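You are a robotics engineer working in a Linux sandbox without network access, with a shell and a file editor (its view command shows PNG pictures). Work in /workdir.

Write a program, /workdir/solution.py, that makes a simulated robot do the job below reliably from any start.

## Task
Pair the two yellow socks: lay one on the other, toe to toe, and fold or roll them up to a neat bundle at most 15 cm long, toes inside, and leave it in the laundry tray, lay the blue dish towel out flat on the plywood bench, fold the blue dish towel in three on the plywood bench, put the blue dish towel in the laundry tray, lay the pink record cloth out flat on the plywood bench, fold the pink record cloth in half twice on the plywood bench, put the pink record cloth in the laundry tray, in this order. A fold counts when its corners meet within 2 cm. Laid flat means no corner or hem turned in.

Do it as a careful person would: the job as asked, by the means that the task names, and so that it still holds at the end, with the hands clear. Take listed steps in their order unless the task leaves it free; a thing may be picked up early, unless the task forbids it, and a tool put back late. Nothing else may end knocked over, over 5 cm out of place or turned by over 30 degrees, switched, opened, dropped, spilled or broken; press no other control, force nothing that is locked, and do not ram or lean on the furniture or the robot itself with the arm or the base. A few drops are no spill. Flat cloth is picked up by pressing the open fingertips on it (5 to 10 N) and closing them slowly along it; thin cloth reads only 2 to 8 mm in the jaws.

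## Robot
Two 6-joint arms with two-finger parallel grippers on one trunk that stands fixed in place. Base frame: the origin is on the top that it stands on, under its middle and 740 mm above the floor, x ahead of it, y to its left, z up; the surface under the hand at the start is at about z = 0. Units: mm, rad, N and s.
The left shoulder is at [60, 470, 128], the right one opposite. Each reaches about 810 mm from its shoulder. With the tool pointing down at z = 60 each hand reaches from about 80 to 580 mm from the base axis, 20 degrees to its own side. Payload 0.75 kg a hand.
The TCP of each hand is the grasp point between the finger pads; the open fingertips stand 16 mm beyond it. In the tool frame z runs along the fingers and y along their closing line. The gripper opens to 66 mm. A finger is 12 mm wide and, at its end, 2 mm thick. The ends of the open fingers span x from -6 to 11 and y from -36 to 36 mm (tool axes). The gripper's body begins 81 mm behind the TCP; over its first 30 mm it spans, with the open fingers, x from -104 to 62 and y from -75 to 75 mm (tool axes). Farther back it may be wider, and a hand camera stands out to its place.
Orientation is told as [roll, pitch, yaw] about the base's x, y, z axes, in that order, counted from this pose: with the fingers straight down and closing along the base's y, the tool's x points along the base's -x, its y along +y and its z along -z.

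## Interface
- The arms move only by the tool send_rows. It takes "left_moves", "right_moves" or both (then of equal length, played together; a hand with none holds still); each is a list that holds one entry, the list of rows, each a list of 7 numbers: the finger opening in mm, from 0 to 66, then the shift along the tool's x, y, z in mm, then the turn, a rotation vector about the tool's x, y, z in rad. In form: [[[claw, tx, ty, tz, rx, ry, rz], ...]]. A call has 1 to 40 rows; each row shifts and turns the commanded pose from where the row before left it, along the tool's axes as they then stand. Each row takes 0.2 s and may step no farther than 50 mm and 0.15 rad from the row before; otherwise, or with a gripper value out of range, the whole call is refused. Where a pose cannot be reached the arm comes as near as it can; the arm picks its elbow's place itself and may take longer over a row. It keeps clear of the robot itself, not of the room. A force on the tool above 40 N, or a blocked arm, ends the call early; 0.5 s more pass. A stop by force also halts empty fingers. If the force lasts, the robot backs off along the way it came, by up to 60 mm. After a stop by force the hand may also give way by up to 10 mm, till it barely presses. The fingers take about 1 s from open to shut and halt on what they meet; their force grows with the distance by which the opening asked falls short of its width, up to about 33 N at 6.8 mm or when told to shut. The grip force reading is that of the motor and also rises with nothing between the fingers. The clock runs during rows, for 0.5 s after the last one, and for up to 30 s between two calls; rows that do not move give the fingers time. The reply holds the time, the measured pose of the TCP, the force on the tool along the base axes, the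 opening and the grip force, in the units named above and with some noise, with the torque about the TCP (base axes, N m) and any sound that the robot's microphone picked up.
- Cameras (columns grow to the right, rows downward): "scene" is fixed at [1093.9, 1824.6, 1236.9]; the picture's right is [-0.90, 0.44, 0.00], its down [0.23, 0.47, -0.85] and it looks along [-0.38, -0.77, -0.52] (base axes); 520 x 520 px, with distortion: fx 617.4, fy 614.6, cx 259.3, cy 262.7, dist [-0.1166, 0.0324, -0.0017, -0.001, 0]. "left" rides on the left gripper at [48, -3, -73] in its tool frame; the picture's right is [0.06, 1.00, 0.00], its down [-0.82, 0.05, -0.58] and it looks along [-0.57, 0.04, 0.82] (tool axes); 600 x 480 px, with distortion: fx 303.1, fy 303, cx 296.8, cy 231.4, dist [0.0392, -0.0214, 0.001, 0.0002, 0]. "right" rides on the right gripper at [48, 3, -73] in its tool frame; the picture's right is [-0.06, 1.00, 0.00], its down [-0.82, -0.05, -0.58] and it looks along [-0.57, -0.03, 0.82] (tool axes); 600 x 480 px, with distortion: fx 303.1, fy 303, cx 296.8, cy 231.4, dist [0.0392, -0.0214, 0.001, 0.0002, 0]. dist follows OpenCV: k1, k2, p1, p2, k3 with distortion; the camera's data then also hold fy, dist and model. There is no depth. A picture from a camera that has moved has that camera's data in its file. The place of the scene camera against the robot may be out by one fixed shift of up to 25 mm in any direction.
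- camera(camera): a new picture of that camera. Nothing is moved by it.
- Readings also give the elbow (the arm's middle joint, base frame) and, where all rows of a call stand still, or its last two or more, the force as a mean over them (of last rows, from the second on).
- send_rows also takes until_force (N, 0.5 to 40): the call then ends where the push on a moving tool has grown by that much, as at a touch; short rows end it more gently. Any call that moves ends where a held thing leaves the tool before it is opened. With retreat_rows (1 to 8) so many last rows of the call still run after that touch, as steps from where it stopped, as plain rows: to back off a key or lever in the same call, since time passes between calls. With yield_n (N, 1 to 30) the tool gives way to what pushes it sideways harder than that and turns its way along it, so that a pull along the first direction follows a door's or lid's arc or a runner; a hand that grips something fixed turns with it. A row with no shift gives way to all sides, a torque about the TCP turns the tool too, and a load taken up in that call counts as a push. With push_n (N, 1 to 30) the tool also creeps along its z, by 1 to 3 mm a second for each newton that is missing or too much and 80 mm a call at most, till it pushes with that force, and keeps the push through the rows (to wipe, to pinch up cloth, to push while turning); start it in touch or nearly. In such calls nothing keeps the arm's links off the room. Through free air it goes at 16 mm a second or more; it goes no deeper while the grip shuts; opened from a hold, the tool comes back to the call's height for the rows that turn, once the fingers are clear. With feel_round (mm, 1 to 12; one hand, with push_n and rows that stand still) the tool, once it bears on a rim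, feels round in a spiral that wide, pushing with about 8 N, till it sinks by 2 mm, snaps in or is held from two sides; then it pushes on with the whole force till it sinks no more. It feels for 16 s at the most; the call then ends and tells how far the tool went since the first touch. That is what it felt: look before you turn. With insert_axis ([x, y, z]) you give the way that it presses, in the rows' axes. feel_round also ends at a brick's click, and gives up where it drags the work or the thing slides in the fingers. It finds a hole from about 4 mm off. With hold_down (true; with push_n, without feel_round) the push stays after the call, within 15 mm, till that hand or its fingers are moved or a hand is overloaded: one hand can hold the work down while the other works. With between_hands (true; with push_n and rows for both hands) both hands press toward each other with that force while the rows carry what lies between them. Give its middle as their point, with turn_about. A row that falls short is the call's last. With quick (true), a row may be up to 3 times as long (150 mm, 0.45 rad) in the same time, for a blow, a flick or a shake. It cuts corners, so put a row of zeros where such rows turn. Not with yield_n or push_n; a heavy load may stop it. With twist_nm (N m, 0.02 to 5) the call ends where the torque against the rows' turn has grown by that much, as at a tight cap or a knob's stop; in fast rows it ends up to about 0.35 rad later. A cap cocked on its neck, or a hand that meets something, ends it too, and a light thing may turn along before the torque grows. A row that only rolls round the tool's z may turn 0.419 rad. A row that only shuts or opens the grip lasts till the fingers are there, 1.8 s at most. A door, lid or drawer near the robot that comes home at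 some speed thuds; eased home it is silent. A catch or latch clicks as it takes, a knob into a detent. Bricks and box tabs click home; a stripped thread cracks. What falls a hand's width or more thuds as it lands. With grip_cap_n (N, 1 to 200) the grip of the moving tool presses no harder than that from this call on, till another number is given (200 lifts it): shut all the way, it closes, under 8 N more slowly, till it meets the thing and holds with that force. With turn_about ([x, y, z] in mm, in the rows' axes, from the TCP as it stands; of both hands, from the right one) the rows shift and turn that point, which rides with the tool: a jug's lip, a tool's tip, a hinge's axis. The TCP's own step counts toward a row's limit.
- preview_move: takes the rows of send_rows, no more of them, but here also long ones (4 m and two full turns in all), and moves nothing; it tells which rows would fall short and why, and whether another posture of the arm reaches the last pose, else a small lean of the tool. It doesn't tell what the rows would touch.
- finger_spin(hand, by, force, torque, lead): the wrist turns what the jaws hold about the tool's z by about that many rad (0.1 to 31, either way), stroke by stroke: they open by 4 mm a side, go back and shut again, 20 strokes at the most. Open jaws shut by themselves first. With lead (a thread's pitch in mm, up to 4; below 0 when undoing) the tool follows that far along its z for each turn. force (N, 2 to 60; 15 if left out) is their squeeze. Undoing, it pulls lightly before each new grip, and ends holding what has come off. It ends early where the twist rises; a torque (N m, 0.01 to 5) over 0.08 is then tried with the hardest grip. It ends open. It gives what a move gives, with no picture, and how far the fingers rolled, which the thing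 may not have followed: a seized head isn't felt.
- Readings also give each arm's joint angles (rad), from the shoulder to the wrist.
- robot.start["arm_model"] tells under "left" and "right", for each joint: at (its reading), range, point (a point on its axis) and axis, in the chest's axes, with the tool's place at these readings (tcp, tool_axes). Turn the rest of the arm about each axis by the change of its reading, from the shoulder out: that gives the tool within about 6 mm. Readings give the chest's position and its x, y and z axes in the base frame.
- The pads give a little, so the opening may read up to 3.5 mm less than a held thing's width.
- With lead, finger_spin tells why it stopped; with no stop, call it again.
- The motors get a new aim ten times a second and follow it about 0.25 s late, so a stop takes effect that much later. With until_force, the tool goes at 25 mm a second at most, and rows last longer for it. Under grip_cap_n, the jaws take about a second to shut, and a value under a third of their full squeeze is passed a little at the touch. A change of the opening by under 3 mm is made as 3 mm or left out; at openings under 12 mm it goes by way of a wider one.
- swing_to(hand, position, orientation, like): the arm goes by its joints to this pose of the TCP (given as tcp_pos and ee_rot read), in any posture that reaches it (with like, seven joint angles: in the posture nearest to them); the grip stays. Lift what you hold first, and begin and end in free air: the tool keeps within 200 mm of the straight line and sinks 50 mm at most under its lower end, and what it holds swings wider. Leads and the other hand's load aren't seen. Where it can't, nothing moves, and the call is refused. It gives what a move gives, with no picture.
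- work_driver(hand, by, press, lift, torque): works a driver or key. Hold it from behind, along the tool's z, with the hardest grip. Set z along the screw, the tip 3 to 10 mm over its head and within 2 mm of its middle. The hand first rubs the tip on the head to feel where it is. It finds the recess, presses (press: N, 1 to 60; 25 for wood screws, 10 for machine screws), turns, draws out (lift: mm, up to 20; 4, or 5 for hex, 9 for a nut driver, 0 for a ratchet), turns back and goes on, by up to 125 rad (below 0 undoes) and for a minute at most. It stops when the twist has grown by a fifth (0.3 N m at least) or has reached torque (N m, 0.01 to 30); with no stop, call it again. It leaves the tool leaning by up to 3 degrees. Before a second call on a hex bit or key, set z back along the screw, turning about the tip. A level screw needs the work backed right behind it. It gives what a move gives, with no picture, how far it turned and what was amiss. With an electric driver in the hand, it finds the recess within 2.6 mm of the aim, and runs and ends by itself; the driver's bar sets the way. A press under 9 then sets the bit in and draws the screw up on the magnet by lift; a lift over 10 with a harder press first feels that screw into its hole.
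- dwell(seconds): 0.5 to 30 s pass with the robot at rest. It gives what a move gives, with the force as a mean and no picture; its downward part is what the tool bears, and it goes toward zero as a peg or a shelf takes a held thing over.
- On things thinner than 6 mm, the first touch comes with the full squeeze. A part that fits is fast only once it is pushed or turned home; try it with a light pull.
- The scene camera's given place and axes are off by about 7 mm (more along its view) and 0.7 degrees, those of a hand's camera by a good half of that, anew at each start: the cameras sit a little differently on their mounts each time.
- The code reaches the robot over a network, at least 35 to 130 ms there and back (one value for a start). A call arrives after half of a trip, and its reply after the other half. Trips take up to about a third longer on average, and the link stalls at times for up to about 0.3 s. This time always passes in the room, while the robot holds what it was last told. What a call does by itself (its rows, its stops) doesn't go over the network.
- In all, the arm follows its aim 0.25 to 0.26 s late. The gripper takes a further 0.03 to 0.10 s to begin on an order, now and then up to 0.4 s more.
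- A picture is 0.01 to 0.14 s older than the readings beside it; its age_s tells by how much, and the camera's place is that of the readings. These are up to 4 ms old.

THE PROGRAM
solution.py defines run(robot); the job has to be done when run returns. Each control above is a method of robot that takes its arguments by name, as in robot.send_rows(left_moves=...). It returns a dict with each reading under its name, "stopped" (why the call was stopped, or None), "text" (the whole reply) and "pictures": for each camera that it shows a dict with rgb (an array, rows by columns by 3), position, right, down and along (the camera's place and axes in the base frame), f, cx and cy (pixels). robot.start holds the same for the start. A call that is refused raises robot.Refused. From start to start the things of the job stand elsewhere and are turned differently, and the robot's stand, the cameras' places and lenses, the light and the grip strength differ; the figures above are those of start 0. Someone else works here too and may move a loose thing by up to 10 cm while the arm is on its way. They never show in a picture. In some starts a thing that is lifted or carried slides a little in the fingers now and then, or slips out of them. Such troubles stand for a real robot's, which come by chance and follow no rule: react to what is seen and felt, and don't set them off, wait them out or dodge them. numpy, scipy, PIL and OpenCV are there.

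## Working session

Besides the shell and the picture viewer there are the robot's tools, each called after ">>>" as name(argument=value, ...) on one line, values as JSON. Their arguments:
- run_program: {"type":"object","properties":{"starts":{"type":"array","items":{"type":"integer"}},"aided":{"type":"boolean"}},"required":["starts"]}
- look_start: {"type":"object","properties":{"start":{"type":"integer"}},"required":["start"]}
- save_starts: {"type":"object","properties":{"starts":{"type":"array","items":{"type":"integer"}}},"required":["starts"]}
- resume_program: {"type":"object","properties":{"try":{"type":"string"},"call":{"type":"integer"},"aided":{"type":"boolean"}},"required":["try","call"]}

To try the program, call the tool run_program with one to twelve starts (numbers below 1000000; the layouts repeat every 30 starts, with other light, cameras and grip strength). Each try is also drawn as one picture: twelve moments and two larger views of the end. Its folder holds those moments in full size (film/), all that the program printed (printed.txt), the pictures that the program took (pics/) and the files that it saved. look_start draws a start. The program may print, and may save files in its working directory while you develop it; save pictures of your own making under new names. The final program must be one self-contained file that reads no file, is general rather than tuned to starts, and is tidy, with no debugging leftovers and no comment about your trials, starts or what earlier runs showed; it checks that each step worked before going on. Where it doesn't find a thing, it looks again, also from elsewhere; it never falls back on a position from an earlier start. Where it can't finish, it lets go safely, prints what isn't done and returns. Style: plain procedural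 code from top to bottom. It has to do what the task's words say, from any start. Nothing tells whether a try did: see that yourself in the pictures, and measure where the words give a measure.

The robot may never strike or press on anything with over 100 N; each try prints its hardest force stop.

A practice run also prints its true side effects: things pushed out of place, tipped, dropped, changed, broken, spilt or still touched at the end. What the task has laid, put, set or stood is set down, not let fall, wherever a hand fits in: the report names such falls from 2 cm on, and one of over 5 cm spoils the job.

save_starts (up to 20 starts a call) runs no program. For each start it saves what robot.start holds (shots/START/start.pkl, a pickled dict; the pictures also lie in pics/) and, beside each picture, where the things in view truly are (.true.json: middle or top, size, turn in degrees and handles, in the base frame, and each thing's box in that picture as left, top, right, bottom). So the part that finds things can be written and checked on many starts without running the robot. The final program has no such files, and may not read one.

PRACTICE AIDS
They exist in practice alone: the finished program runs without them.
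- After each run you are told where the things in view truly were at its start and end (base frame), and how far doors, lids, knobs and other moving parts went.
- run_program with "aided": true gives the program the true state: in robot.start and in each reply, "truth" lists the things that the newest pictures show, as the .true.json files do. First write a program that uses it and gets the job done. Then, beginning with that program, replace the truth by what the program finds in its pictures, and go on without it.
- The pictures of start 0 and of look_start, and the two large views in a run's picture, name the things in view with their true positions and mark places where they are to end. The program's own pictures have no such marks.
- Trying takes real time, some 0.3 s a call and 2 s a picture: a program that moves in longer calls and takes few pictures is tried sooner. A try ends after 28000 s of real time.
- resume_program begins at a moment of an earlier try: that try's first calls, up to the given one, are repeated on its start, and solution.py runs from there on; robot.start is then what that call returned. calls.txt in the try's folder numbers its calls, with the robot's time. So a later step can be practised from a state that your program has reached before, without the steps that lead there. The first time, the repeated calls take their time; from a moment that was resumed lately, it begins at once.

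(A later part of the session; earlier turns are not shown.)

>>> run_program(starts=[1050,1051,1052,1053,1054,1055,1056,1057,1058,1059,1060,1061], aided=true)

```text
start 1050: the program ran to its end; ended at 540 s after 407 calls; force stops 0; side effects: wash dish is still touched; picture: runs/044_start1050/film.png
truly, at the start (base frame, mm): wash tray top [488.0, 440.0, 4.0], turned 85.0 degrees; yellow sock middle [526.0, 7.0, 3.0], its own corners (two of the hem, then the upper outer ends) [[625.0, -149.0, 7.0], [449.0, -27.0, 2.0], [474.0, 195.0, 3.0], [548.0, 182.0, 6.0]], the middle of its top edge [546.0, -15.0, 3.0], 100% lying open; yellow sock middle [224.0, 130.0, 14.0], its own corners (two of the hem, then the upper outer ends) [[176.0, 158.0, 8.0], [275.0, 104.0, 1.0], [292.0, 151.0, 2.0], [279.0, 89.0, 13.0]], the middle of its top edge [192.0, 120.0, 22.0], 37% lying open; blue dish towel middle [578.0, -303.0, 24.0], its own corners [[550.0, -447.0, 1.0], [510.0, -336.0, 1.0], [518.0, -180.0, 1.0], [544.0, -315.0, 45.0]], 21% lying open; plywood bench top [310.0, 50.0, 0.0], turned 90.0 degrees; pink record cloth middle [371.0, -283.0, 16.0], its own corners [[416.0, -369.0, 1.0], [390.0, -295.0, 1.0], [405.0, -178.0, 1.0], [388.0, -298.0, 36.0]], 28% lying open; laundry tray middle [488.0, 440.0, 18.0], turned 85.0 degrees
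truly, at the end (base frame, mm): wash tray top [488.0, 440.0, 4.0], turned 85.0 degrees; yellow sock middle [597.0, 516.0, 22.0], its own corners (two of the hem, then the upper outer ends) [[610.0, 524.0, 20.0], [547.0, 470.0, 5.0], [562.0, 473.0, 51.0], [619.0, 464.0, 40.0]], the middle of its top edge [637.0, 489.0, 17.0], 29% lying open; yellow sock middle [584.0, 513.0, 22.0], its own corners (two of the hem, then the upper outer ends) [[588.0, 473.0, 23.0], [533.0, 462.0, 12.0], [565.0, 472.0, 39.0], [610.0, 466.0, 24.0]], the middle of its top edge [617.0, 500.0, 13.0], 29% lying open; blue dish towel middle [318.0, -32.0, 4.0], its own corners [[454.0, -181.0, 19.0], [494.0, 59.0, 21.0], [141.0, 132.0, 12.0], [108.0, -129.0, 12.0]], 90% lying open; plywood bench top [310.0, 50.0, 0.0], turned 90.0 degrees; pink record cloth middle [291.0, -428.0, 19.0], its own corners [[298.0, -457.0, 1.0], [361.0, -415.0, 2.0], [335.0, -443.0, 1.0], [312.0, -441.0, 43.0]], 20% lying open; laundry tray middle [488.0, 440.0, 18.0], turned 85.0 degrees
crashed, see log

start 1051: the program ran to its end; ended at 513 s after 425 calls; force stops 0; side effects: none; picture: runs/044_start1051/film.png
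truly, at the start (base frame, mm): wash tray top [484.0, 447.0, 4.0], turned 89.0 degrees; yellow sock middle [315.0, 64.0, 3.0], its own corners (two of the hem, then the upper outer ends) [[381.0, -108.0, 6.0], [232.0, 45.0, 2.0], [302.0, 258.0, 2.0], [372.0, 230.0, 6.0]], the middle of its top edge [330.0, 37.0, 2.0], 100% lying open; yellow sock middle [182.0, 188.0, 14.0], its own corners (two of the hem, then the upper outer ends) [[134.0, 213.0, 8.0], [235.0, 166.0, 1.0], [249.0, 213.0, 2.0], [240.0, 151.0, 13.0]], the middle of its top edge [151.0, 176.0, 22.0], 38% lying open; blue dish towel middle [578.0, -303.0, 24.0], its own corners [[550.0, -447.0, 1.0], [510.0, -336.0, 1.0], [518.0, -180.0, 1.0], [544.0, -315.0, 45.0]], 21% lying open; plywood bench top [310.0, 50.0, 0.0], turned 90.0 degrees; pink record cloth middle [273.0, -266.0, 16.0], its own corners [[313.0, -353.0, 1.0], [290.0, -291.0, 1.0], [306.0, -155.0, 1.0], [298.0, -281.0, 20.0]], 26% lying open; laundry tray middle [484.0, 447.0, 18.0], turned 89.0 degrees
truly, at the end (base frame, mm): wash tray top [518.0, 447.0, 4.0], turned 93.0 degrees; yellow sock middle [622.0, 542.0, 19.0], its own corners (two of the hem, then the upper outer ends) [[633.0, 537.0, 18.0], [580.0, 487.0, 5.0], [601.0, 499.0, 35.0], [662.0, 508.0, 44.0]], the middle of its top edge [668.0, 515.0, 14.0], 33% lying open; yellow sock middle [608.0, 539.0, 20.0], its own corners (two of the hem, then the upper outer ends) [[622.0, 517.0, 25.0], [564.0, 477.0, 7.0], [605.0, 495.0, 28.0], [667.0, 511.0, 25.0]], the middle of its top edge [640.0, 525.0, 12.0], 34% lying open; blue dish towel middle [400.0, 471.0, 16.0], its own corners [[491.0, 583.0, 5.0], [510.0, 328.0, 5.0], [293.0, 384.0, 3.0], [361.0, 595.0, 31.0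]], 44% lying open; plywood bench top [310.0, 50.0, 0.0], turned 90.0 degrees; pink record cloth middle [305.0, -432.0, 16.0], its own corners [[322.0, -508.0, 1.0], [337.0, -425.0, 1.0], [381.0, -399.0, 1.0], [333.0, -448.0, 49.0]], 29% lying open; laundry tray middle [518.0, 447.0, 18.0], turned 93.0 degrees
Stopped: the laundry tray is not to be seen. Not done: the dish towel, folded, in the tray; the record cloth, folded, in the tray.

start 1052: the program ran to its end; ended at 540 s after 382 calls; force stops 0; side effects: wash cloth is still touched; picture: runs/044_start1052/film.png
truly, at the start (base frame, mm): wash tray top [403.0, 449.0, 4.0], turned 88.0 degrees; yellow sock middle [574.0, 43.0, 3.0], its own corners (two of the hem, then the upper outer ends) [[477.0, -115.0, 6.0], [652.0, 10.0, 2.0], [621.0, 232.0, 3.0], [547.0, 217.0, 6.0]], the middle of its top edge [555.0, 20.0, 2.0], 100% lying open; yellow sock middle [216.0, 204.0, 14.0], its own corners (two of the hem, then the upper outer ends) [[177.0, 242.0, 8.0], [259.0, 167.0, 1.0], [287.0, 208.0, 2.0], [260.0, 151.0, 13.0]], the middle of its top edge [182.0, 202.0, 22.0], 38% lying open; blue dish towel middle [578.0, -303.0, 24.0], its own corners [[550.0, -447.0, 1.0], [510.0, -336.0, 1.0], [518.0, -180.0, 1.0], [544.0, -315.0, 45.0]], 21% lying open; plywood bench top [310.0, 50.0, 0.0], turned 90.0 degrees; pink record cloth middle [297.0, -268.0, 14.0], its own corners [[346.0, -355.0, 1.0], [317.0, -284.0, 1.0], [329.0, -150.0, 1.0], [301.0, -263.0, 36.0]], 27% lying open; laundry tray middle [403.0, 449.0, 18.0], turned 88.0 degrees
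truly, at the end (base frame, mm): wash tray top [403.0, 449.0, 4.0], turned 88.0 degrees; yellow sock middle [461.0, 527.0, 20.0], its own corners (two of the hem, then the upper outer ends) [[484.0, 494.0, 6.0], [530.0, 534.0, 7.0], [447.0, 539.0, 5.0], [431.0, 478.0, 6.0]], the middle of its top edge [458.0, 491.0, 30.0], 31% lying open; yellow sock middle [494.0, 537.0, 39.0], its own corners (two of the hem, then the upper outer ends) [[438.0, 525.0, 53.0], [533.0, 565.0, 7.0], [500.0, 568.0, 5.0], [553.0, 570.0, 8.0]], the middle of its top edge [485.0, 518.0, 44.0], 30% lying open; blue dish towel middle [305.0, 482.0, 31.0], its own corners [[235.0, 435.0, 5.0], [238.0, 476.0, 5.0], [234.0, 470.0, 33.0], [310.0, 446.0, 33.0]], 18% lying open; plywood bench top [310.0, 50.0, 0.0], turned 90.0 degrees; pink record cloth middle [303.0, 14.0, 2.0], its own corners [[180.0, -123.0, 5.0], [428.0, -102.0, 20.0], [429.0, 147.0, 1.0], [188.0, 125.0, 22.0]], 94% lying open; laundry tray middle [403.0, 449.0, 18.0], turned 88.0 degrees
crashed, see log

start 1053: the program ran to its end; ended at 540 s after 409 calls; force stops 0; side effects: wash dish is still touched; picture: runs/044_start1053/film.png
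truly, at the start (base frame, mm): wash tray top [482.0, 432.0, 4.0], turned 89.0 degrees; yellow sock middle [574.0, 20.0, 3.0], its own corners (two of the hem, then the upper outer ends) [[475.0, 176.0, 6.0], [652.0, 54.0, 2.0], [625.0, -168.0, 3.0], [550.0, -154.0, 6.0]], the middle of its top edge [554.0, 43.0, 2.0], 100% lying open; yellow sock middle [196.0, 193.0, 14.0], its own corners (two of the hem, then the upper outer ends) [[148.0, 222.0, 7.0], [247.0, 167.0, 1.0], [264.0, 214.0, 2.0], [251.0, 152.0, 13.0]], the middle of its top edge [164.0, 183.0, 22.0], 38% lying open; blue dish towel middle [578.0, -303.0, 24.0], its own corners [[550.0, -447.0, 1.0], [510.0, -336.0, 1.0], [518.0, -179.0, 1.0], [544.0, -315.0, 45.0]], 21% lying open; plywood bench top [310.0, 50.0, 0.0], turned 90.0 degrees; pink record cloth middle [342.0, -282.0, 15.0], its own corners [[399.0, -363.0, 1.0], [377.0, -294.0, 1.0], [386.0, -165.0, 1.0], [351.0, -285.0, 37.0]], 32% lying open; laundry tray middle [482.0, 432.0, 18.0], turned 89.0 degrees
truly, at the end (base frame, mm): wash tray top [482.0, 432.0, 4.0], turned 89.0 degrees; yellow sock middle [556.0, 516.0, 16.0], its own corners (two of the hem, then the upper outer ends) [[524.0, 547.0, 5.0], [587.0, 543.0, 12.0], [575.0, 512.0, 6.0], [536.0, 505.0, 6.0]], the middle of its top edge [529.0, 500.0, 16.0], 39% lying open; yellow sock middle [558.0, 517.0, 39.0], its own corners (two of the hem, then the upper outer ends) [[496.0, 495.0, 10.0], [600.0, 542.0, 28.0], [565.0, 552.0, 18.0], [610.0, 559.0, 33.0]], the middle of its top edge [553.0, 493.0, 38.0], 32% lying open; blue dish towel middle [348.0, 13.0, 4.0], its own corners [[554.0, 134.0, 3.0], [505.0, -137.0, 2.0], [230.0, -120.0, 24.0], [239.0, 145.0, 3.0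]], 75% lying open; plywood bench top [310.0, 50.0, 0.0], turned 90.0 degrees; pink record cloth middle [280.0, -433.0, 20.0], its own corners [[351.0, -431.0, 1.0], [335.0, -428.0, 2.0], [322.0, -420.0, 1.0], [278.0, -387.0, 48.0]], 22% lying open; teal mailer left inner wall middle [300.0, -428.0, -168.0], turned to 0.0 degrees (shut 90.0, open 0.0); laundry tray middle [482.0, 432.0, 18.0], turned 89.0 degrees; arcade stick case middle [45.0, -310.0, -273.0], turned 90.0 degrees; stick parts board middle [300.0, -340.0, -308.0], turned 90.0 degrees
truly, parts that move: teal mailer left inner wall turns from 90 (shut) to 0 (open) degrees: 0 at the start, 0 to 0 on the way, 0 at the end
crashed, see log

start 1054: the program ran to its end; ended at 541 s after 367 calls; force stops 0; side effects: wash cloth is still touched; picture: runs/044_start1054/film.png
truly, at the start (base frame, mm): wash tray top [386.0, 456.0, 4.0], turned 91.0 degrees; yellow sock middle [575.0, 12.0, 3.0], its own corners (two of the hem, then the upper outer ends) [[501.0, -158.0, 6.0], [657.0, -9.0, 2.0], [594.0, 206.0, 2.0], [523.0, 180.0, 6.0]], the middle of its top edge [559.0, -14.0, 3.0], 100% lying open; yellow sock middle [182.0, 181.0, 14.0], its own corners (two of the hem, then the upper outer ends) [[131.0, 202.0, 7.0], [237.0, 165.0, 1.0], [246.0, 214.0, 2.0], [244.0, 151.0, 13.0]], the middle of its top edge [153.0, 166.0, 22.0], 39% lying open; blue dish towel middle [578.0, -303.0, 24.0], its own corners [[550.0, -447.0, 1.0], [510.0, -336.0, 1.0], [518.0, -180.0, 1.0], [544.0, -315.0, 45.0]], 21% lying open; plywood bench top [310.0, 50.0, 0.0], turned 90.0 degrees; pink record cloth middle [335.0, -289.0, 14.0], its own corners [[418.0, -360.0, 1.0], [374.0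, -311.0, 1.0], [328.0, -147.0, 1.0], [316.0, -234.0, 29.0]], 32% lying open; laundry tray middle [386.0, 456.0, 18.0], turned 91.0 degrees
truly, at the end (base frame, mm): wash tray top [386.0, 456.0, 4.0], turned 91.0 degrees; yellow sock middle [452.0, 539.0, 18.0], its own corners (two of the hem, then the upper outer ends) [[455.0, 470.0, 8.0], [516.0, 567.0, 5.0], [425.0, 559.0, 5.0], [415.0, 532.0, 6.0]], the middle of its top edge [477.0, 509.0, 25.0], 38% lying open; yellow sock middle [481.0, 549.0, 42.0], its own corners (two of the hem, then the upper outer ends) [[446.0, 521.0, 39.0], [506.0, 572.0, 11.0], [458.0, 581.0, 17.0], [519.0, 583.0, 5.0]], the middle of its top edge [477.0, 532.0, 41.0], 31% lying open; blue dish towel middle [305.0, 484.0, 29.0], its own corners [[282.0, 408.0, 5.0], [351.0, 495.0, 5.0], [248.0, 455.0, 5.0], [257.0, 446.0, 54.0]], 18% lying open; plywood bench top [310.0, 50.0, 0.0], turned 90.0 degrees; pink record cloth middle [325.0, 27.0, 2.0], its own corners [[204.0, -109.0, 11.0], [462.0, -95.0, 15.0], [451.0, 168.0, 2.0], [194.0, 148.0, 19.0]], 100% lying open; laundry tray middle [386.0, 456.0, 18.0], turned 91.0 degrees
crashed, see log

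start 1055: the program ran to its end; ended at 542 s after 401 calls; force stops 0; side effects: none; picture: runs/044_start1055/film.png
truly, at the start (base frame, mm): wash tray top [443.0, 432.0, 4.0], turned 87.0 degrees; yellow sock middle [524.0, 21.0, 3.0], its own corners (two of the hem, then the upper outer ends) [[426.0, 178.0, 6.0], [602.0, 54.0, 2.0], [572.0, -168.0, 3.0], [498.0, -153.0, 6.0]], the middle of its top edge [505.0, 44.0, 2.0], 100% lying open; yellow sock middle [117.0, 182.0, 14.0], its own corners (two of the hem, then the upper outer ends) [[78.0, 221.0, 8.0], [160.0, 144.0, 1.0], [188.0, 186.0, 2.0], [160.0, 129.0, 13.0]], the middle of its top edge [83.0, 180.0, 22.0], 37% lying open; blue dish towel middle [528.0, -303.0, 24.0], its own corners [[500.0, -447.0, 1.0], [460.0, -336.0, 1.0], [468.0, -180.0, 1.0], [494.0, -315.0, 45.0]], 21% lying open; plywood bench top [260.0, 50.0, 0.0], turned 90.0 degrees; pink record cloth middle [261.0, -319.0, 17.0], its own corners [[317.0, -392.0, 1.0], [273.0, -332.0, 1.0], [293.0, -203.0, 1.0], [304.0, -331.0, 21.0]], 26% lying open; laundry tray middle [443.0, 432.0, 18.0], turned 87.0 degrees
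truly, at the end (base frame, mm): wash tray top [492.0, 430.0, 4.0], turned 89.0 degrees; yellow sock middle [568.0, 519.0, 16.0], its own corners (two of the hem, then the upper outer ends) [[509.0, 502.0, 7.0], [609.0, 539.0, 15.0], [609.0, 513.0, 6.0], [564.0, 489.0, 5.0]], the middle of its top edge [572.0, 528.0, 30.0], 37% lying open; yellow sock middle [589.0, 526.0, 38.0], its own corners (two of the hem, then the upper outer ends) [[531.0, 503.0, 37.0], [625.0, 545.0, 17.0], [586.0, 578.0, 8.0], [644.0, 561.0, 9.0]], the middle of its top edge [578.0, 507.0, 32.0], 33% lying open; blue dish towel middle [391.0, -116.0, 2.0], its own corners [[529.0, -321.0, 6.0], [262.0, -320.0, 2.0], [256.0, 92.0, 4.0], [526.0, 85.0, 5.0]], 96% lying open; plywood bench top [260.0, 50.0, 0.0], turned 90.0 degrees; pink record cloth middle [291.0, -439.0, 17.0], its own corners [[335.0, -499.0, 1.0], [333.0, -462.0, 2.0], [358.0, -422.0, 1.0], [328.0, -468.0, 25.0]], 23% lying open; laundry tray middle [492.0, 430.0, 18.0], turned 89.0 degrees
crashed, see log

start 1056: the program ran to its end; ended at 542 s after 390 calls; force stops 0; side effects: none; picture: runs/044_start1056/film.png
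truly, at the start (base frame, mm): wash tray top [464.0, 410.0, 4.0], turned 85.0 degrees; yellow sock middle [526.0, 46.0, 3.0], its own corners (two of the hem, then the upper outer ends) [[635.0, 196.0, 6.0], [452.0, 85.0, 2.0], [464.0, -139.0, 3.0], [539.0, -130.0, 6.0]], the middle of its top edge [548.0, 67.0, 2.0], 100% lying open; yellow sock middle [158.0, 211.0, 14.0], its own corners (two of the hem, then the upper outer ends) [[106.0, 230.0, 7.0], [214.0, 196.0, 1.0], [221.0, 246.0, 2.0], [221.0, 182.0, 13.0]], the middle of its top edge [129.0, 195.0, 22.0], 38% lying open; blue dish towel middle [578.0, -303.0, 24.0], its own corners [[550.0, -447.0, 1.0], [510.0, -336.0, 1.0], [518.0, -180.0, 1.0], [544.0, -315.0, 45.0]], 21% lying open; plywood bench top [310.0, 50.0, 0.0], turned 90.0 degrees; pink record cloth middle [339.0, -301.0, 15.0], its own corners [[437.0, -355.0, 1.0], [380.0, -302.0, 1.0], [311.0, -188.0, 1.0], [304.0, -273.0, 19.0]], 33% lying open; teal mailer left inner wall middle [300.0, -428.0, -168.0], turned to 0.0 degrees (shut 90.0, open 0.0); laundry tray middle [464.0, 410.0, 18.0], turned 85.0 degrees; teal mailer left front ear middle [381.0, -353.0, -168.0], turned to -0.0 degrees (shut 90.0, open 0.0); teal mailer left wall top middle [300.0, -396.0, -168.0], turned to 0.0 degrees (shut 90.0, open 0.0); teal mailer left outer wall middle [300.0, -363.0, -168.0], turned to -0.0 degrees (shut 90.0, open 0.0); teal mailer left back ear middle [219.0, -353.0, -168.0], turned to 0.0 degrees (shut 90.0, open 0.0); teal mailer front wall middle [382.0, -250.0, -168.0], turned to 0.0 degrees (shut 90.0, open 0.0); teal mailer middle [300.0, -250.0, -168.0], turned 90.0 degrees
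truly, at the end (base frame, mm): wash tray top [464.0, 410.0, 4.0], turned 85.0 degrees; yellow sock middle [557.0, 486.0, 16.0], its own corners (two of the hem, then the upper outer ends) [[545.0, 506.0, 8.0], [500.0, 496.0, 29.0], [560.0, 521.0, 5.0], [610.0, 489.0, 11.0]], the middle of its top edge [583.0, 522.0, 13.0], 28% lying open; yellow sock middle [557.0, 506.0, 39.0], its own corners (two of the hem, then the upper outer ends) [[513.0, 474.0, 28.0], [585.0, 519.0, 21.0], [534.0, 527.0, 13.0], [587.0, 540.0, 5.0]], the middle of its top edge [561.0, 483.0, 41.0], 30% lying open; blue dish towel middle [376.0, 444.0, 28.0], its own corners [[417.0, 385.0, 5.0], [326.0, 430.0, 5.0], [292.0, 412.0, 14.0], [360.0, 416.0, 43.0]], 18% lying open; plywood bench top [310.0, 50.0, 0.0], turned 90.0 degrees; pink record cloth middle [332.0, 10.0, 1.0], its own corners [[207.0, 146.0, 1.0], [468.0, 135.0, 3.0], [459.0, -130.0, 1.0], [196.0, -117.0, 8.0]], 100% lying open; laundry tray middle [464.0, 410.0, 18.0], turned 85.0 degrees
truly, parts that move: teal mailer left inner wall turns from 90 (shut) to 0 (open) degrees: 0 at the start, 0 to 0 on the way, 0 at the end; teal mailer left front ear turns from 90 (shut) to 0 (open) degrees: -0 at the start, -0 to -0 on the way, -0 at the end; teal mailer left wall top turns from 90 (shut) to 0 (open) degrees: 0 at the start, 0 to 0 on the way, 0 at the end; teal mailer left outer wall turns from 90 (shut) to 0 (open) degrees: -0 at the start, -0 to -0 on the way, -0 at the end; teal mailer left back ear turns from 90 (shut) to 0 (open) degrees: 0 at the start, 0 to 0 on the way, 0 at the end; teal mailer front wall turns from 90 (shut) to 0 (open) degrees: 0 at the start, 0 to 0 on the way, 0 at the end; teal mailer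 back wall turns from 90 (shut) to 0 (open) degrees: -0 at the start, -0 to -0 on the way, -0 at the end; teal mailer lid turns from 90 (shut) to 0 (open) degrees: -0 at the start, -0 to -0 on the way, -0 at the end
crashed, see log

start 1057: the program ran to its end; ended at 540 s after 415 calls; force stops 0; side effects: wash dish is still touched; picture: runs/044_start1057/film.png
truly, at the start (base frame, mm): wash tray top [501.0, 439.0, 4.0], turned 95.0 degrees; yellow sock middle [525.0, 51.0, 3.0], its own corners (two of the hem, then the upper outer ends) [[610.0, 216.0, 6.0], [445.0, 77.0, 2.0], [493.0, -142.0, 3.0], [566.0, -121.0, 6.0]], the middle of its top edge [543.0, 75.0, 2.0], 100% lying open; yellow sock middle [211.0, 156.0, 14.0], its own corners (two of the hem, then the upper outer ends) [[163.0, 184.0, 7.0], [262.0, 130.0, 1.0], [279.0, 177.0, 2.0], [266.0, 115.0, 13.0]], the middle of its top edge [179.0, 146.0, 22.0], 38% lying open; blue dish towel middle [578.0, -303.0, 24.0], its own corners [[550.0, -447.0, 1.0], [510.0, -336.0, 1.0], [518.0, -180.0, 1.0], [544.0, -315.0, 45.0]], 21% lying open; plywood bench top [310.0, 50.0, 0.0], turned 90.0 degrees; pink record cloth middle [358.0, -278.0, 14.0], its own corners [[409.0, -364.0, 1.0], [386.0, -307.0, 1.0], [420.0, -170.0, 1.0], [344.0, -284.0, 41.0]], 31% lying open; laundry tray middle [501.0, 439.0, 18.0], turned 95.0 degrees
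truly, at the end (base frame, mm): wash tray top [501.0, 439.0, 4.0], turned 95.0 degrees; yellow sock middle [581.0, 530.0, 16.0], its own corners (two of the hem, then the upper outer ends) [[570.0, 510.0, 6.0], [543.0, 521.0, 17.0], [581.0, 475.0, 7.0], [636.0, 493.0, 10.0]], the middle of its top edge [593.0, 578.0, 13.0], 35% lying open; yellow sock middle [579.0, 538.0, 38.0], its own corners (two of the hem, then the upper outer ends) [[509.0, 521.0, 12.0], [619.0, 560.0, 16.0], [586.0, 580.0, 30.0], [624.0, 578.0, 21.0]], the middle of its top edge [574.0, 515.0, 36.0], 33% lying open; blue dish towel middle [464.0, 24.0, 11.0], its own corners [[509.0, -132.0, 1.0], [498.0, 119.0, 1.0], [401.0, 192.0, 7.0], [286.0, -55.0, 17.0]], 53% lying open; plywood bench top [310.0, 50.0, 0.0], turned 90.0 degrees; pink record cloth middle [279.0, -425.0, 19.0], its own corners [[353.0, -460.0, 1.0], [351.0, -412.0, 3.0], [312.0, -363.0, 23.0], [219.0, -371.0, 3.0]], 21% lying open; laundry tray middle [501.0, 439.0, 18.0], turned 95.0 degrees
crashed, see log

start 1058: the program ran to its end; ended at 540 s after 379 calls; force stops 0; side effects: none; picture: runs/044_start1058/film.png
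truly, at the start (base frame, mm): wash tray top [498.0, 444.0, 4.0], turned 82.0 degrees; yellow sock middle [575.0, 54.0, 3.0], its own corners (two of the hem, then the upper outer ends) [[493.0, -112.0, 6.0], [656.0, 28.0, 2.0], [605.0, 247.0, 3.0], [533.0, 225.0, 6.0]], the middle of its top edge [558.0, 29.0, 2.0], 100% lying open; yellow sock middle [221.0, 157.0, 14.0], its own corners (two of the hem, then the upper outer ends) [[169.0, 176.0, 7.0], [277.0, 142.0, 1.0], [284.0, 191.0, 2.0], [284.0, 128.0, 13.0]], the middle of its top edge [192.0, 141.0, 22.0], 39% lying open; blue dish towel middle [583.0, -303.0, 19.0], its own corners [[546.0, -450.0, 1.0], [510.0, -330.0, 1.0], [512.0, -191.0, 1.0], [546.0, -299.0, 18.0]], 23% lying open; plywood bench top [310.0, 50.0, 0.0], turned 90.0 degrees; pink record cloth middle [355.0, -306.0, 18.0], its own corners [[434.0, -377.0, 1.0], [378.0, -320.0, 1.0], [396.0, -221.0, 1.0], [389.0, -297.0, 25.0]], 26% lying open; laundry tray middle [498.0, 444.0, 18.0], turned 82.0 degrees; teal mailer left inner wall middle [300.0, -428.0, -168.0], turned to 0.0 degrees (shut 90.0, open 0.0)
truly, at the end (base frame, mm): wash tray top [498.0, 444.0, 4.0], turned 82.0 degrees; yellow sock middle [561.0, 515.0, 20.0], its own corners (two of the hem, then the upper outer ends) [[568.0, 460.0, 6.0], [631.0, 521.0, 7.0], [549.0, 545.0, 5.0], [530.0, 497.0, 6.0]], the middle of its top edge [588.0, 475.0, 29.0], 35% lying open; yellow sock middle [597.0, 527.0, 39.0], its own corners (two of the hem, then the upper outer ends) [[533.0, 524.0, 42.0], [624.0, 550.0, 6.0], [588.0, 553.0, 25.0], [628.0, 566.0, 6.0]], the middle of its top edge [597.0, 498.0, 44.0], 30% lying open; blue dish towel middle [399.0, 485.0, 32.0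], its own corners [[353.0, 430.0, 5.0], [358.0, 505.0, 9.0], [384.0, 543.0, 5.0], [373.0, 446.0, 43.0]], 19% lying open; plywood bench top [310.0, 50.0, 0.0], turned 90.0 degrees; pink record cloth middle [317.0, 8.0, 2.0], its own corners [[201.0, 151.0, 1.0], [176.0, -110.0, 6.0], [404.0, -136.0, 1.0], [428.0, 128.0, 1.0]], 92% lying open; laundry tray middle [498.0, 444.0, 18.0], turned 82.0 degrees; big button board middle [300.0, -90.0, -315.0], turned 90.0 degrees; teal mailer left inner wall middle [300.0, -428.0, -168.0], turned to 0.0 degrees (shut 90.0, open 0.0); arcade stick case middle [45.0, -310.0, -273.0], turned 90.0 degrees
truly, parts that move: teal mailer left inner wall turns from 90 (shut) to 0 (open) degrees: 0 at the start, 0 to 0 on the way, 0 at the end
crashed, see log

start 1059: the program ran to its end; ended at 543 s after 381 calls; force stops 0; side effects: none; picture: runs/044_start1059/film.png
truly, at the start (base frame, mm): wash tray top [444.0, 451.0, 4.0], turned 97.0 degrees; yellow sock middle [315.0, 40.0, 3.0], its own corners (two of the hem, then the upper outer ends) [[404.0, -123.0, 6.0], [235.0, 13.0, 2.0], [280.0, 232.0, 2.0], [353.0, 213.0, 6.0]], the middle of its top edge [333.0, 16.0, 2.0], 100% lying open; yellow sock middle [212.0, 234.0, 14.0], its own corners (two of the hem, then the upper outer ends) [[172.0, 271.0, 8.0], [256.0, 197.0, 1.0], [283.0, 239.0, 2.0], [257.0, 182.0, 13.0]], the middle of its top edge [178.0, 231.0, 22.0], 38% lying open; blue dish towel middle [578.0, -303.0, 24.0], its own corners [[550.0, -447.0, 1.0], [510.0, -336.0, 1.0], [518.0, -180.0, 1.0], [544.0, -315.0, 45.0]], 21% lying open; plywood bench top [310.0, 50.0, 0.0], turned 90.0 degrees; pink record cloth middle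 [341.0, -262.0, 16.0], its own corners [[390.0, -341.0, 1.0], [353.0, -278.0, 1.0], [363.0, -149.0, 1.0], [358.0, -271.0, 32.0]], 26% lying open; laundry tray middle [444.0, 451.0, 18.0], turned 97.0 degrees; teal mailer left inner wall middle [300.0, -428.0, -168.0], turned to 0.0 degrees (shut 90.0, open 0.0); teal mailer left outer wall middle [300.0, -363.0, -168.0], turned to -0.0 degrees (shut 90.0, open 0.0)
truly, at the end (base frame, mm): yellow sock middle [510.0, 554.0, 17.0], its own corners (two of the hem, then the upper outer ends) [[535.0, 578.0, 5.0], [505.0, 531.0, 19.0], [452.0, 537.0, 6.0], [510.0, 560.0, 7.0]], the middle of its top edge [525.0, 574.0, 26.0], 32% lying open; yellow sock middle [514.0, 552.0, 44.0], its own corners (two of the hem, then the upper outer ends) [[463.0, 543.0, 31.0], [568.0, 574.0, 37.0], [535.0, 579.0, 28.0], [588.0, 573.0, 46.0]], the middle of its top edge [503.0, 537.0, 40.0], 34% lying open; blue dish towel middle [519.0, -24.0, 9.0], its own corners [[569.0, 139.0, 1.0], [600.0, -105.0, 23.0], [523.0, -186.0, 6.0], [427.0, -59.0, 6.0]], 33% lying open; plywood bench top [310.0, 50.0, 0.0], turned 90.0 degrees; pink record cloth middle [276.0, -422.0, 17.0], its own corners [[352.0, -424.0, 4.0], [345.0, -467.0, 1.0], [263.0, -476.0, 5.0], [297.0, -374.0, 1.0]], 23% lying open; laundry tray middle [444.0, 451.0, 18.0], turned 97.0 degrees; teal mailer left outer wall middle [300.0, -363.0, -168.0], turned to -0.0 degrees (shut 90.0, open 0.0); small white button middle [365.0, -275.0, -297.0], turned 90.0 degrees
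truly, parts that move: teal mailer left inner wall turns from 90 (shut) to 0 (open) degrees: 0 at the start, 0 to 0 on the way, 0 at the end; teal mailer left outer wall turns from 90 (shut) to 0 (open) degrees: -0 at the start, -0 to -0 on the way, -0 at the end
crashed, see log

start 1060: the program ran to its end; ended at 543 s after 394 calls; force stops 0; side effects: none; picture: runs/044_start1060/film.png
truly, at the start (base frame, mm): wash tray top [456.0, 435.0, 4.0], turned 86.0 degrees; yellow sock middle [525.0, 50.0, 3.0], its own corners (two of the hem, then the upper outer ends) [[597.0, -121.0, 6.0], [443.0, 30.0, 2.0], [507.0, 245.0, 3.0], [578.0, 218.0, 6.0]], the middle of its top edge [540.0, 25.0, 2.0], 100% lying open; yellow sock middle [237.0, 147.0, 14.0], its own corners (two of the hem, then the upper outer ends) [[184.0, 162.0, 8.0], [293.0, 135.0, 1.0], [298.0, 185.0, 2.0], [301.0, 122.0, 13.0]], the middle of its top edge [209.0, 130.0, 22.0], 38% lying open; blue dish towel middle [583.0, -313.0, 23.0], its own corners [[538.0, -447.0, 11.0], [513.0, -333.0, 1.0], [519.0, -211.0, 1.0], [560.0, -325.0, 29.0]], 22% lying open; plywood bench top [310.0, 50.0, 0.0], turned 90.0 degrees; pink record cloth middle [363.0, -304.0, 16.0], its own corners [[433.0, -381.0, 1.0], [389.0, -321.0, 1.0], [408.0, -197.0, 1.0], [407.0, -308.0, 18.0]], 29% lying open; laundry tray middle [456.0, 435.0, 18.0], turned 86.0 degrees
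truly, at the end (base frame, mm): wash tray top [456.0, 435.0, 4.0], turned 86.0 degrees; yellow sock middle [544.0, 510.0, 13.0], its own corners (two of the hem, then the upper outer ends) [[558.0, 472.0, 13.0], [519.0, 494.0, 22.0], [487.0, 520.0, 5.0], [534.0, 485.0, 8.0]], the middle of its top edge [575.0, 538.0, 11.0], 48% lying open; yellow sock middle [550.0, 517.0, 40.0], its own corners (two of the hem, then the upper outer ends) [[543.0, 526.0, 18.0], [584.0, 542.0, 21.0], [535.0, 556.0, 19.0], [590.0, 557.0, 25.0]], the middle of its top edge [548.0, 500.0, 23.0], 27% lying open; blue dish towel middle [367.0, 459.0, 29.0], its own corners [[401.0, 450.0, 5.0], [309.0, 447.0, 5.0], [349.0, 436.0, 26.0], [367.0, 474.0, 93.0]], 16% lying open; plywood bench top [310.0, 50.0, 0.0], turned 90.0 degrees; pink record cloth middle [342.0, 17.0, 2.0], its own corners [[470.0, -107.0, 1.0], [223.0, -115.0, 1.0], [219.0, 149.0, 5.0], [461.0, 139.0, 14.0]], 93% lying open; laundry tray middle [456.0, 435.0, 18.0], turned 86.0 degrees; teal mailer left inner wall middle [300.0, -428.0, -168.0], turned to 0.0 degrees (shut 90.0, open 0.0); teal mailer left wall top middle [300.0, -396.0, -168.0], turned to 0.0 degrees (shut 90.0, open 0.0)
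truly, parts that move: teal mailer left inner wall turns from 90 (shut) to 0 (open) degrees: 0 at the start, 0 to 0 on the way, 0 at the end; teal mailer left wall top turns from 90 (shut) to 0 (open) degrees: 0 at the start, 0 to 0 on the way, 0 at the end; teal mailer left front ear turns from 90 (shut) to 0 (open) degrees: -0 at the start, -0 to -0 on the way, -0 at the end; teal mailer left outer wall turns from 90 (shut) to 0 (open) degrees: -0 at the start, -0 to -0 on the way, -0 at the end; teal mailer front wall turns from 90 (shut) to 0 (open) degrees: 0 at the start, 0 to 0 on the way, 0 at the end; teal mailer back wall turns from 90 (shut) to 0 (open) degrees: -0 at the start, -0 to -0 on the way, -0 at the end; teal mailer left back ear turns from 90 (shut) to 0 (open) degrees: 0 at the start, 0 to 0 on the way, 0 at the end; teal mailer lid turns from 90 (shut) to 0 (open) degrees: -0 at the start, -0 to -0 on the way, -0 at the end
crashed, see log

start 1061: the program ran to its end; ended at 542 s after 414 calls; force stops 0; side effects: none; picture: runs/044_start1061/film.png
truly, at the start (base frame, mm): wash tray top [451.0, 423.0, 4.0], turned 92.0 degrees; yellow sock middle [265.0, 73.0, 3.0], its own corners (two of the hem, then the upper outer ends) [[343.0, 241.0, 6.0], [184.0, 96.0, 2.0], [241.0, -121.0, 3.0], [312.0, -97.0, 6.0]], the middle of its top edge [281.0, 98.0, 2.0], 100% lying open; yellow sock middle [164.0, 257.0, 14.0], its own corners (two of the hem, then the upper outer ends) [[121.0, 291.0, 8.0], [212.0, 225.0, 1.0], [234.0, 270.0, 2.0], [214.0, 210.0, 13.0]], the middle of its top edge [131.0, 252.0, 22.0], 38% lying open; blue dish towel middle [528.0, -303.0, 24.0], its own corners [[500.0, -447.0, 1.0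], [460.0, -336.0, 1.0], [468.0, -180.0, 1.0], [494.0, -315.0, 45.0]], 21% lying open; plywood bench top [260.0, 50.0, 0.0], turned 90.0 degrees; pink record cloth middle [216.0, -293.0, 16.0], its own corners [[269.0, -380.0, 1.0], [242.0, -315.0, 1.0], [228.0, -174.0, 1.0], [219.0, -305.0, 47.0]], 30% lying open; laundry tray middle [451.0, 423.0, 18.0], turned 92.0 degrees; teal mailer left inner wall middle [250.0, -428.0, -168.0], turned to 0.0 degrees (shut 90.0, open 0.0)
truly, at the end (base frame, mm): wash tray top [451.0, 423.0, 4.0], turned 92.0 degrees; yellow sock middle [531.0, 508.0, 21.0], its own corners (two of the hem, then the upper outer ends) [[490.0, 540.0, 8.0], [516.0, 505.0, 15.0], [552.0, 480.0, 5.0], [555.0, 541.0, 11.0]], the middle of its top edge [530.0, 517.0, 34.0], 28% lying open; yellow sock middle [524.0, 511.0, 47.0], its own corners (two of the hem, then the upper outer ends) [[459.0, 515.0, 10.0], [572.0, 543.0, 43.0], [546.0, 527.0, 29.0], [584.0, 553.0, 40.0]], the middle of its top edge [518.0, 479.0, 48.0], 34% lying open; blue dish towel middle [359.0, 453.0, 31.0], its own corners [[423.0, 423.0, 5.0], [296.0, 451.0, 5.0], [287.0, 436.0, 7.0], [376.0, 385.0, 44.0]], 17% lying open; plywood bench top [260.0, 50.0, 0.0], turned 90.0 degrees; pink record cloth middle [333.0, 16.0, 2.0], its own corners [[210.0, 148.0, 4.0], [462.0, 144.0, 10.0], [457.0, -122.0, 1.0], [200.0, -91.0, 1.0]], 95% lying open; laundry tray middle [451.0, 423.0, 18.0], turned 92.0 degrees; teal mailer left inner wall middle [250.0, -428.0, -168.0], turned to 0.0 degrees (shut 90.0, open 0.0)
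truly, parts that move: teal mailer left inner wall turns from 90 (shut) to 0 (open) degrees: 0 at the start, 0 to 0 on the way, 0 at the end
crashed, see log
```

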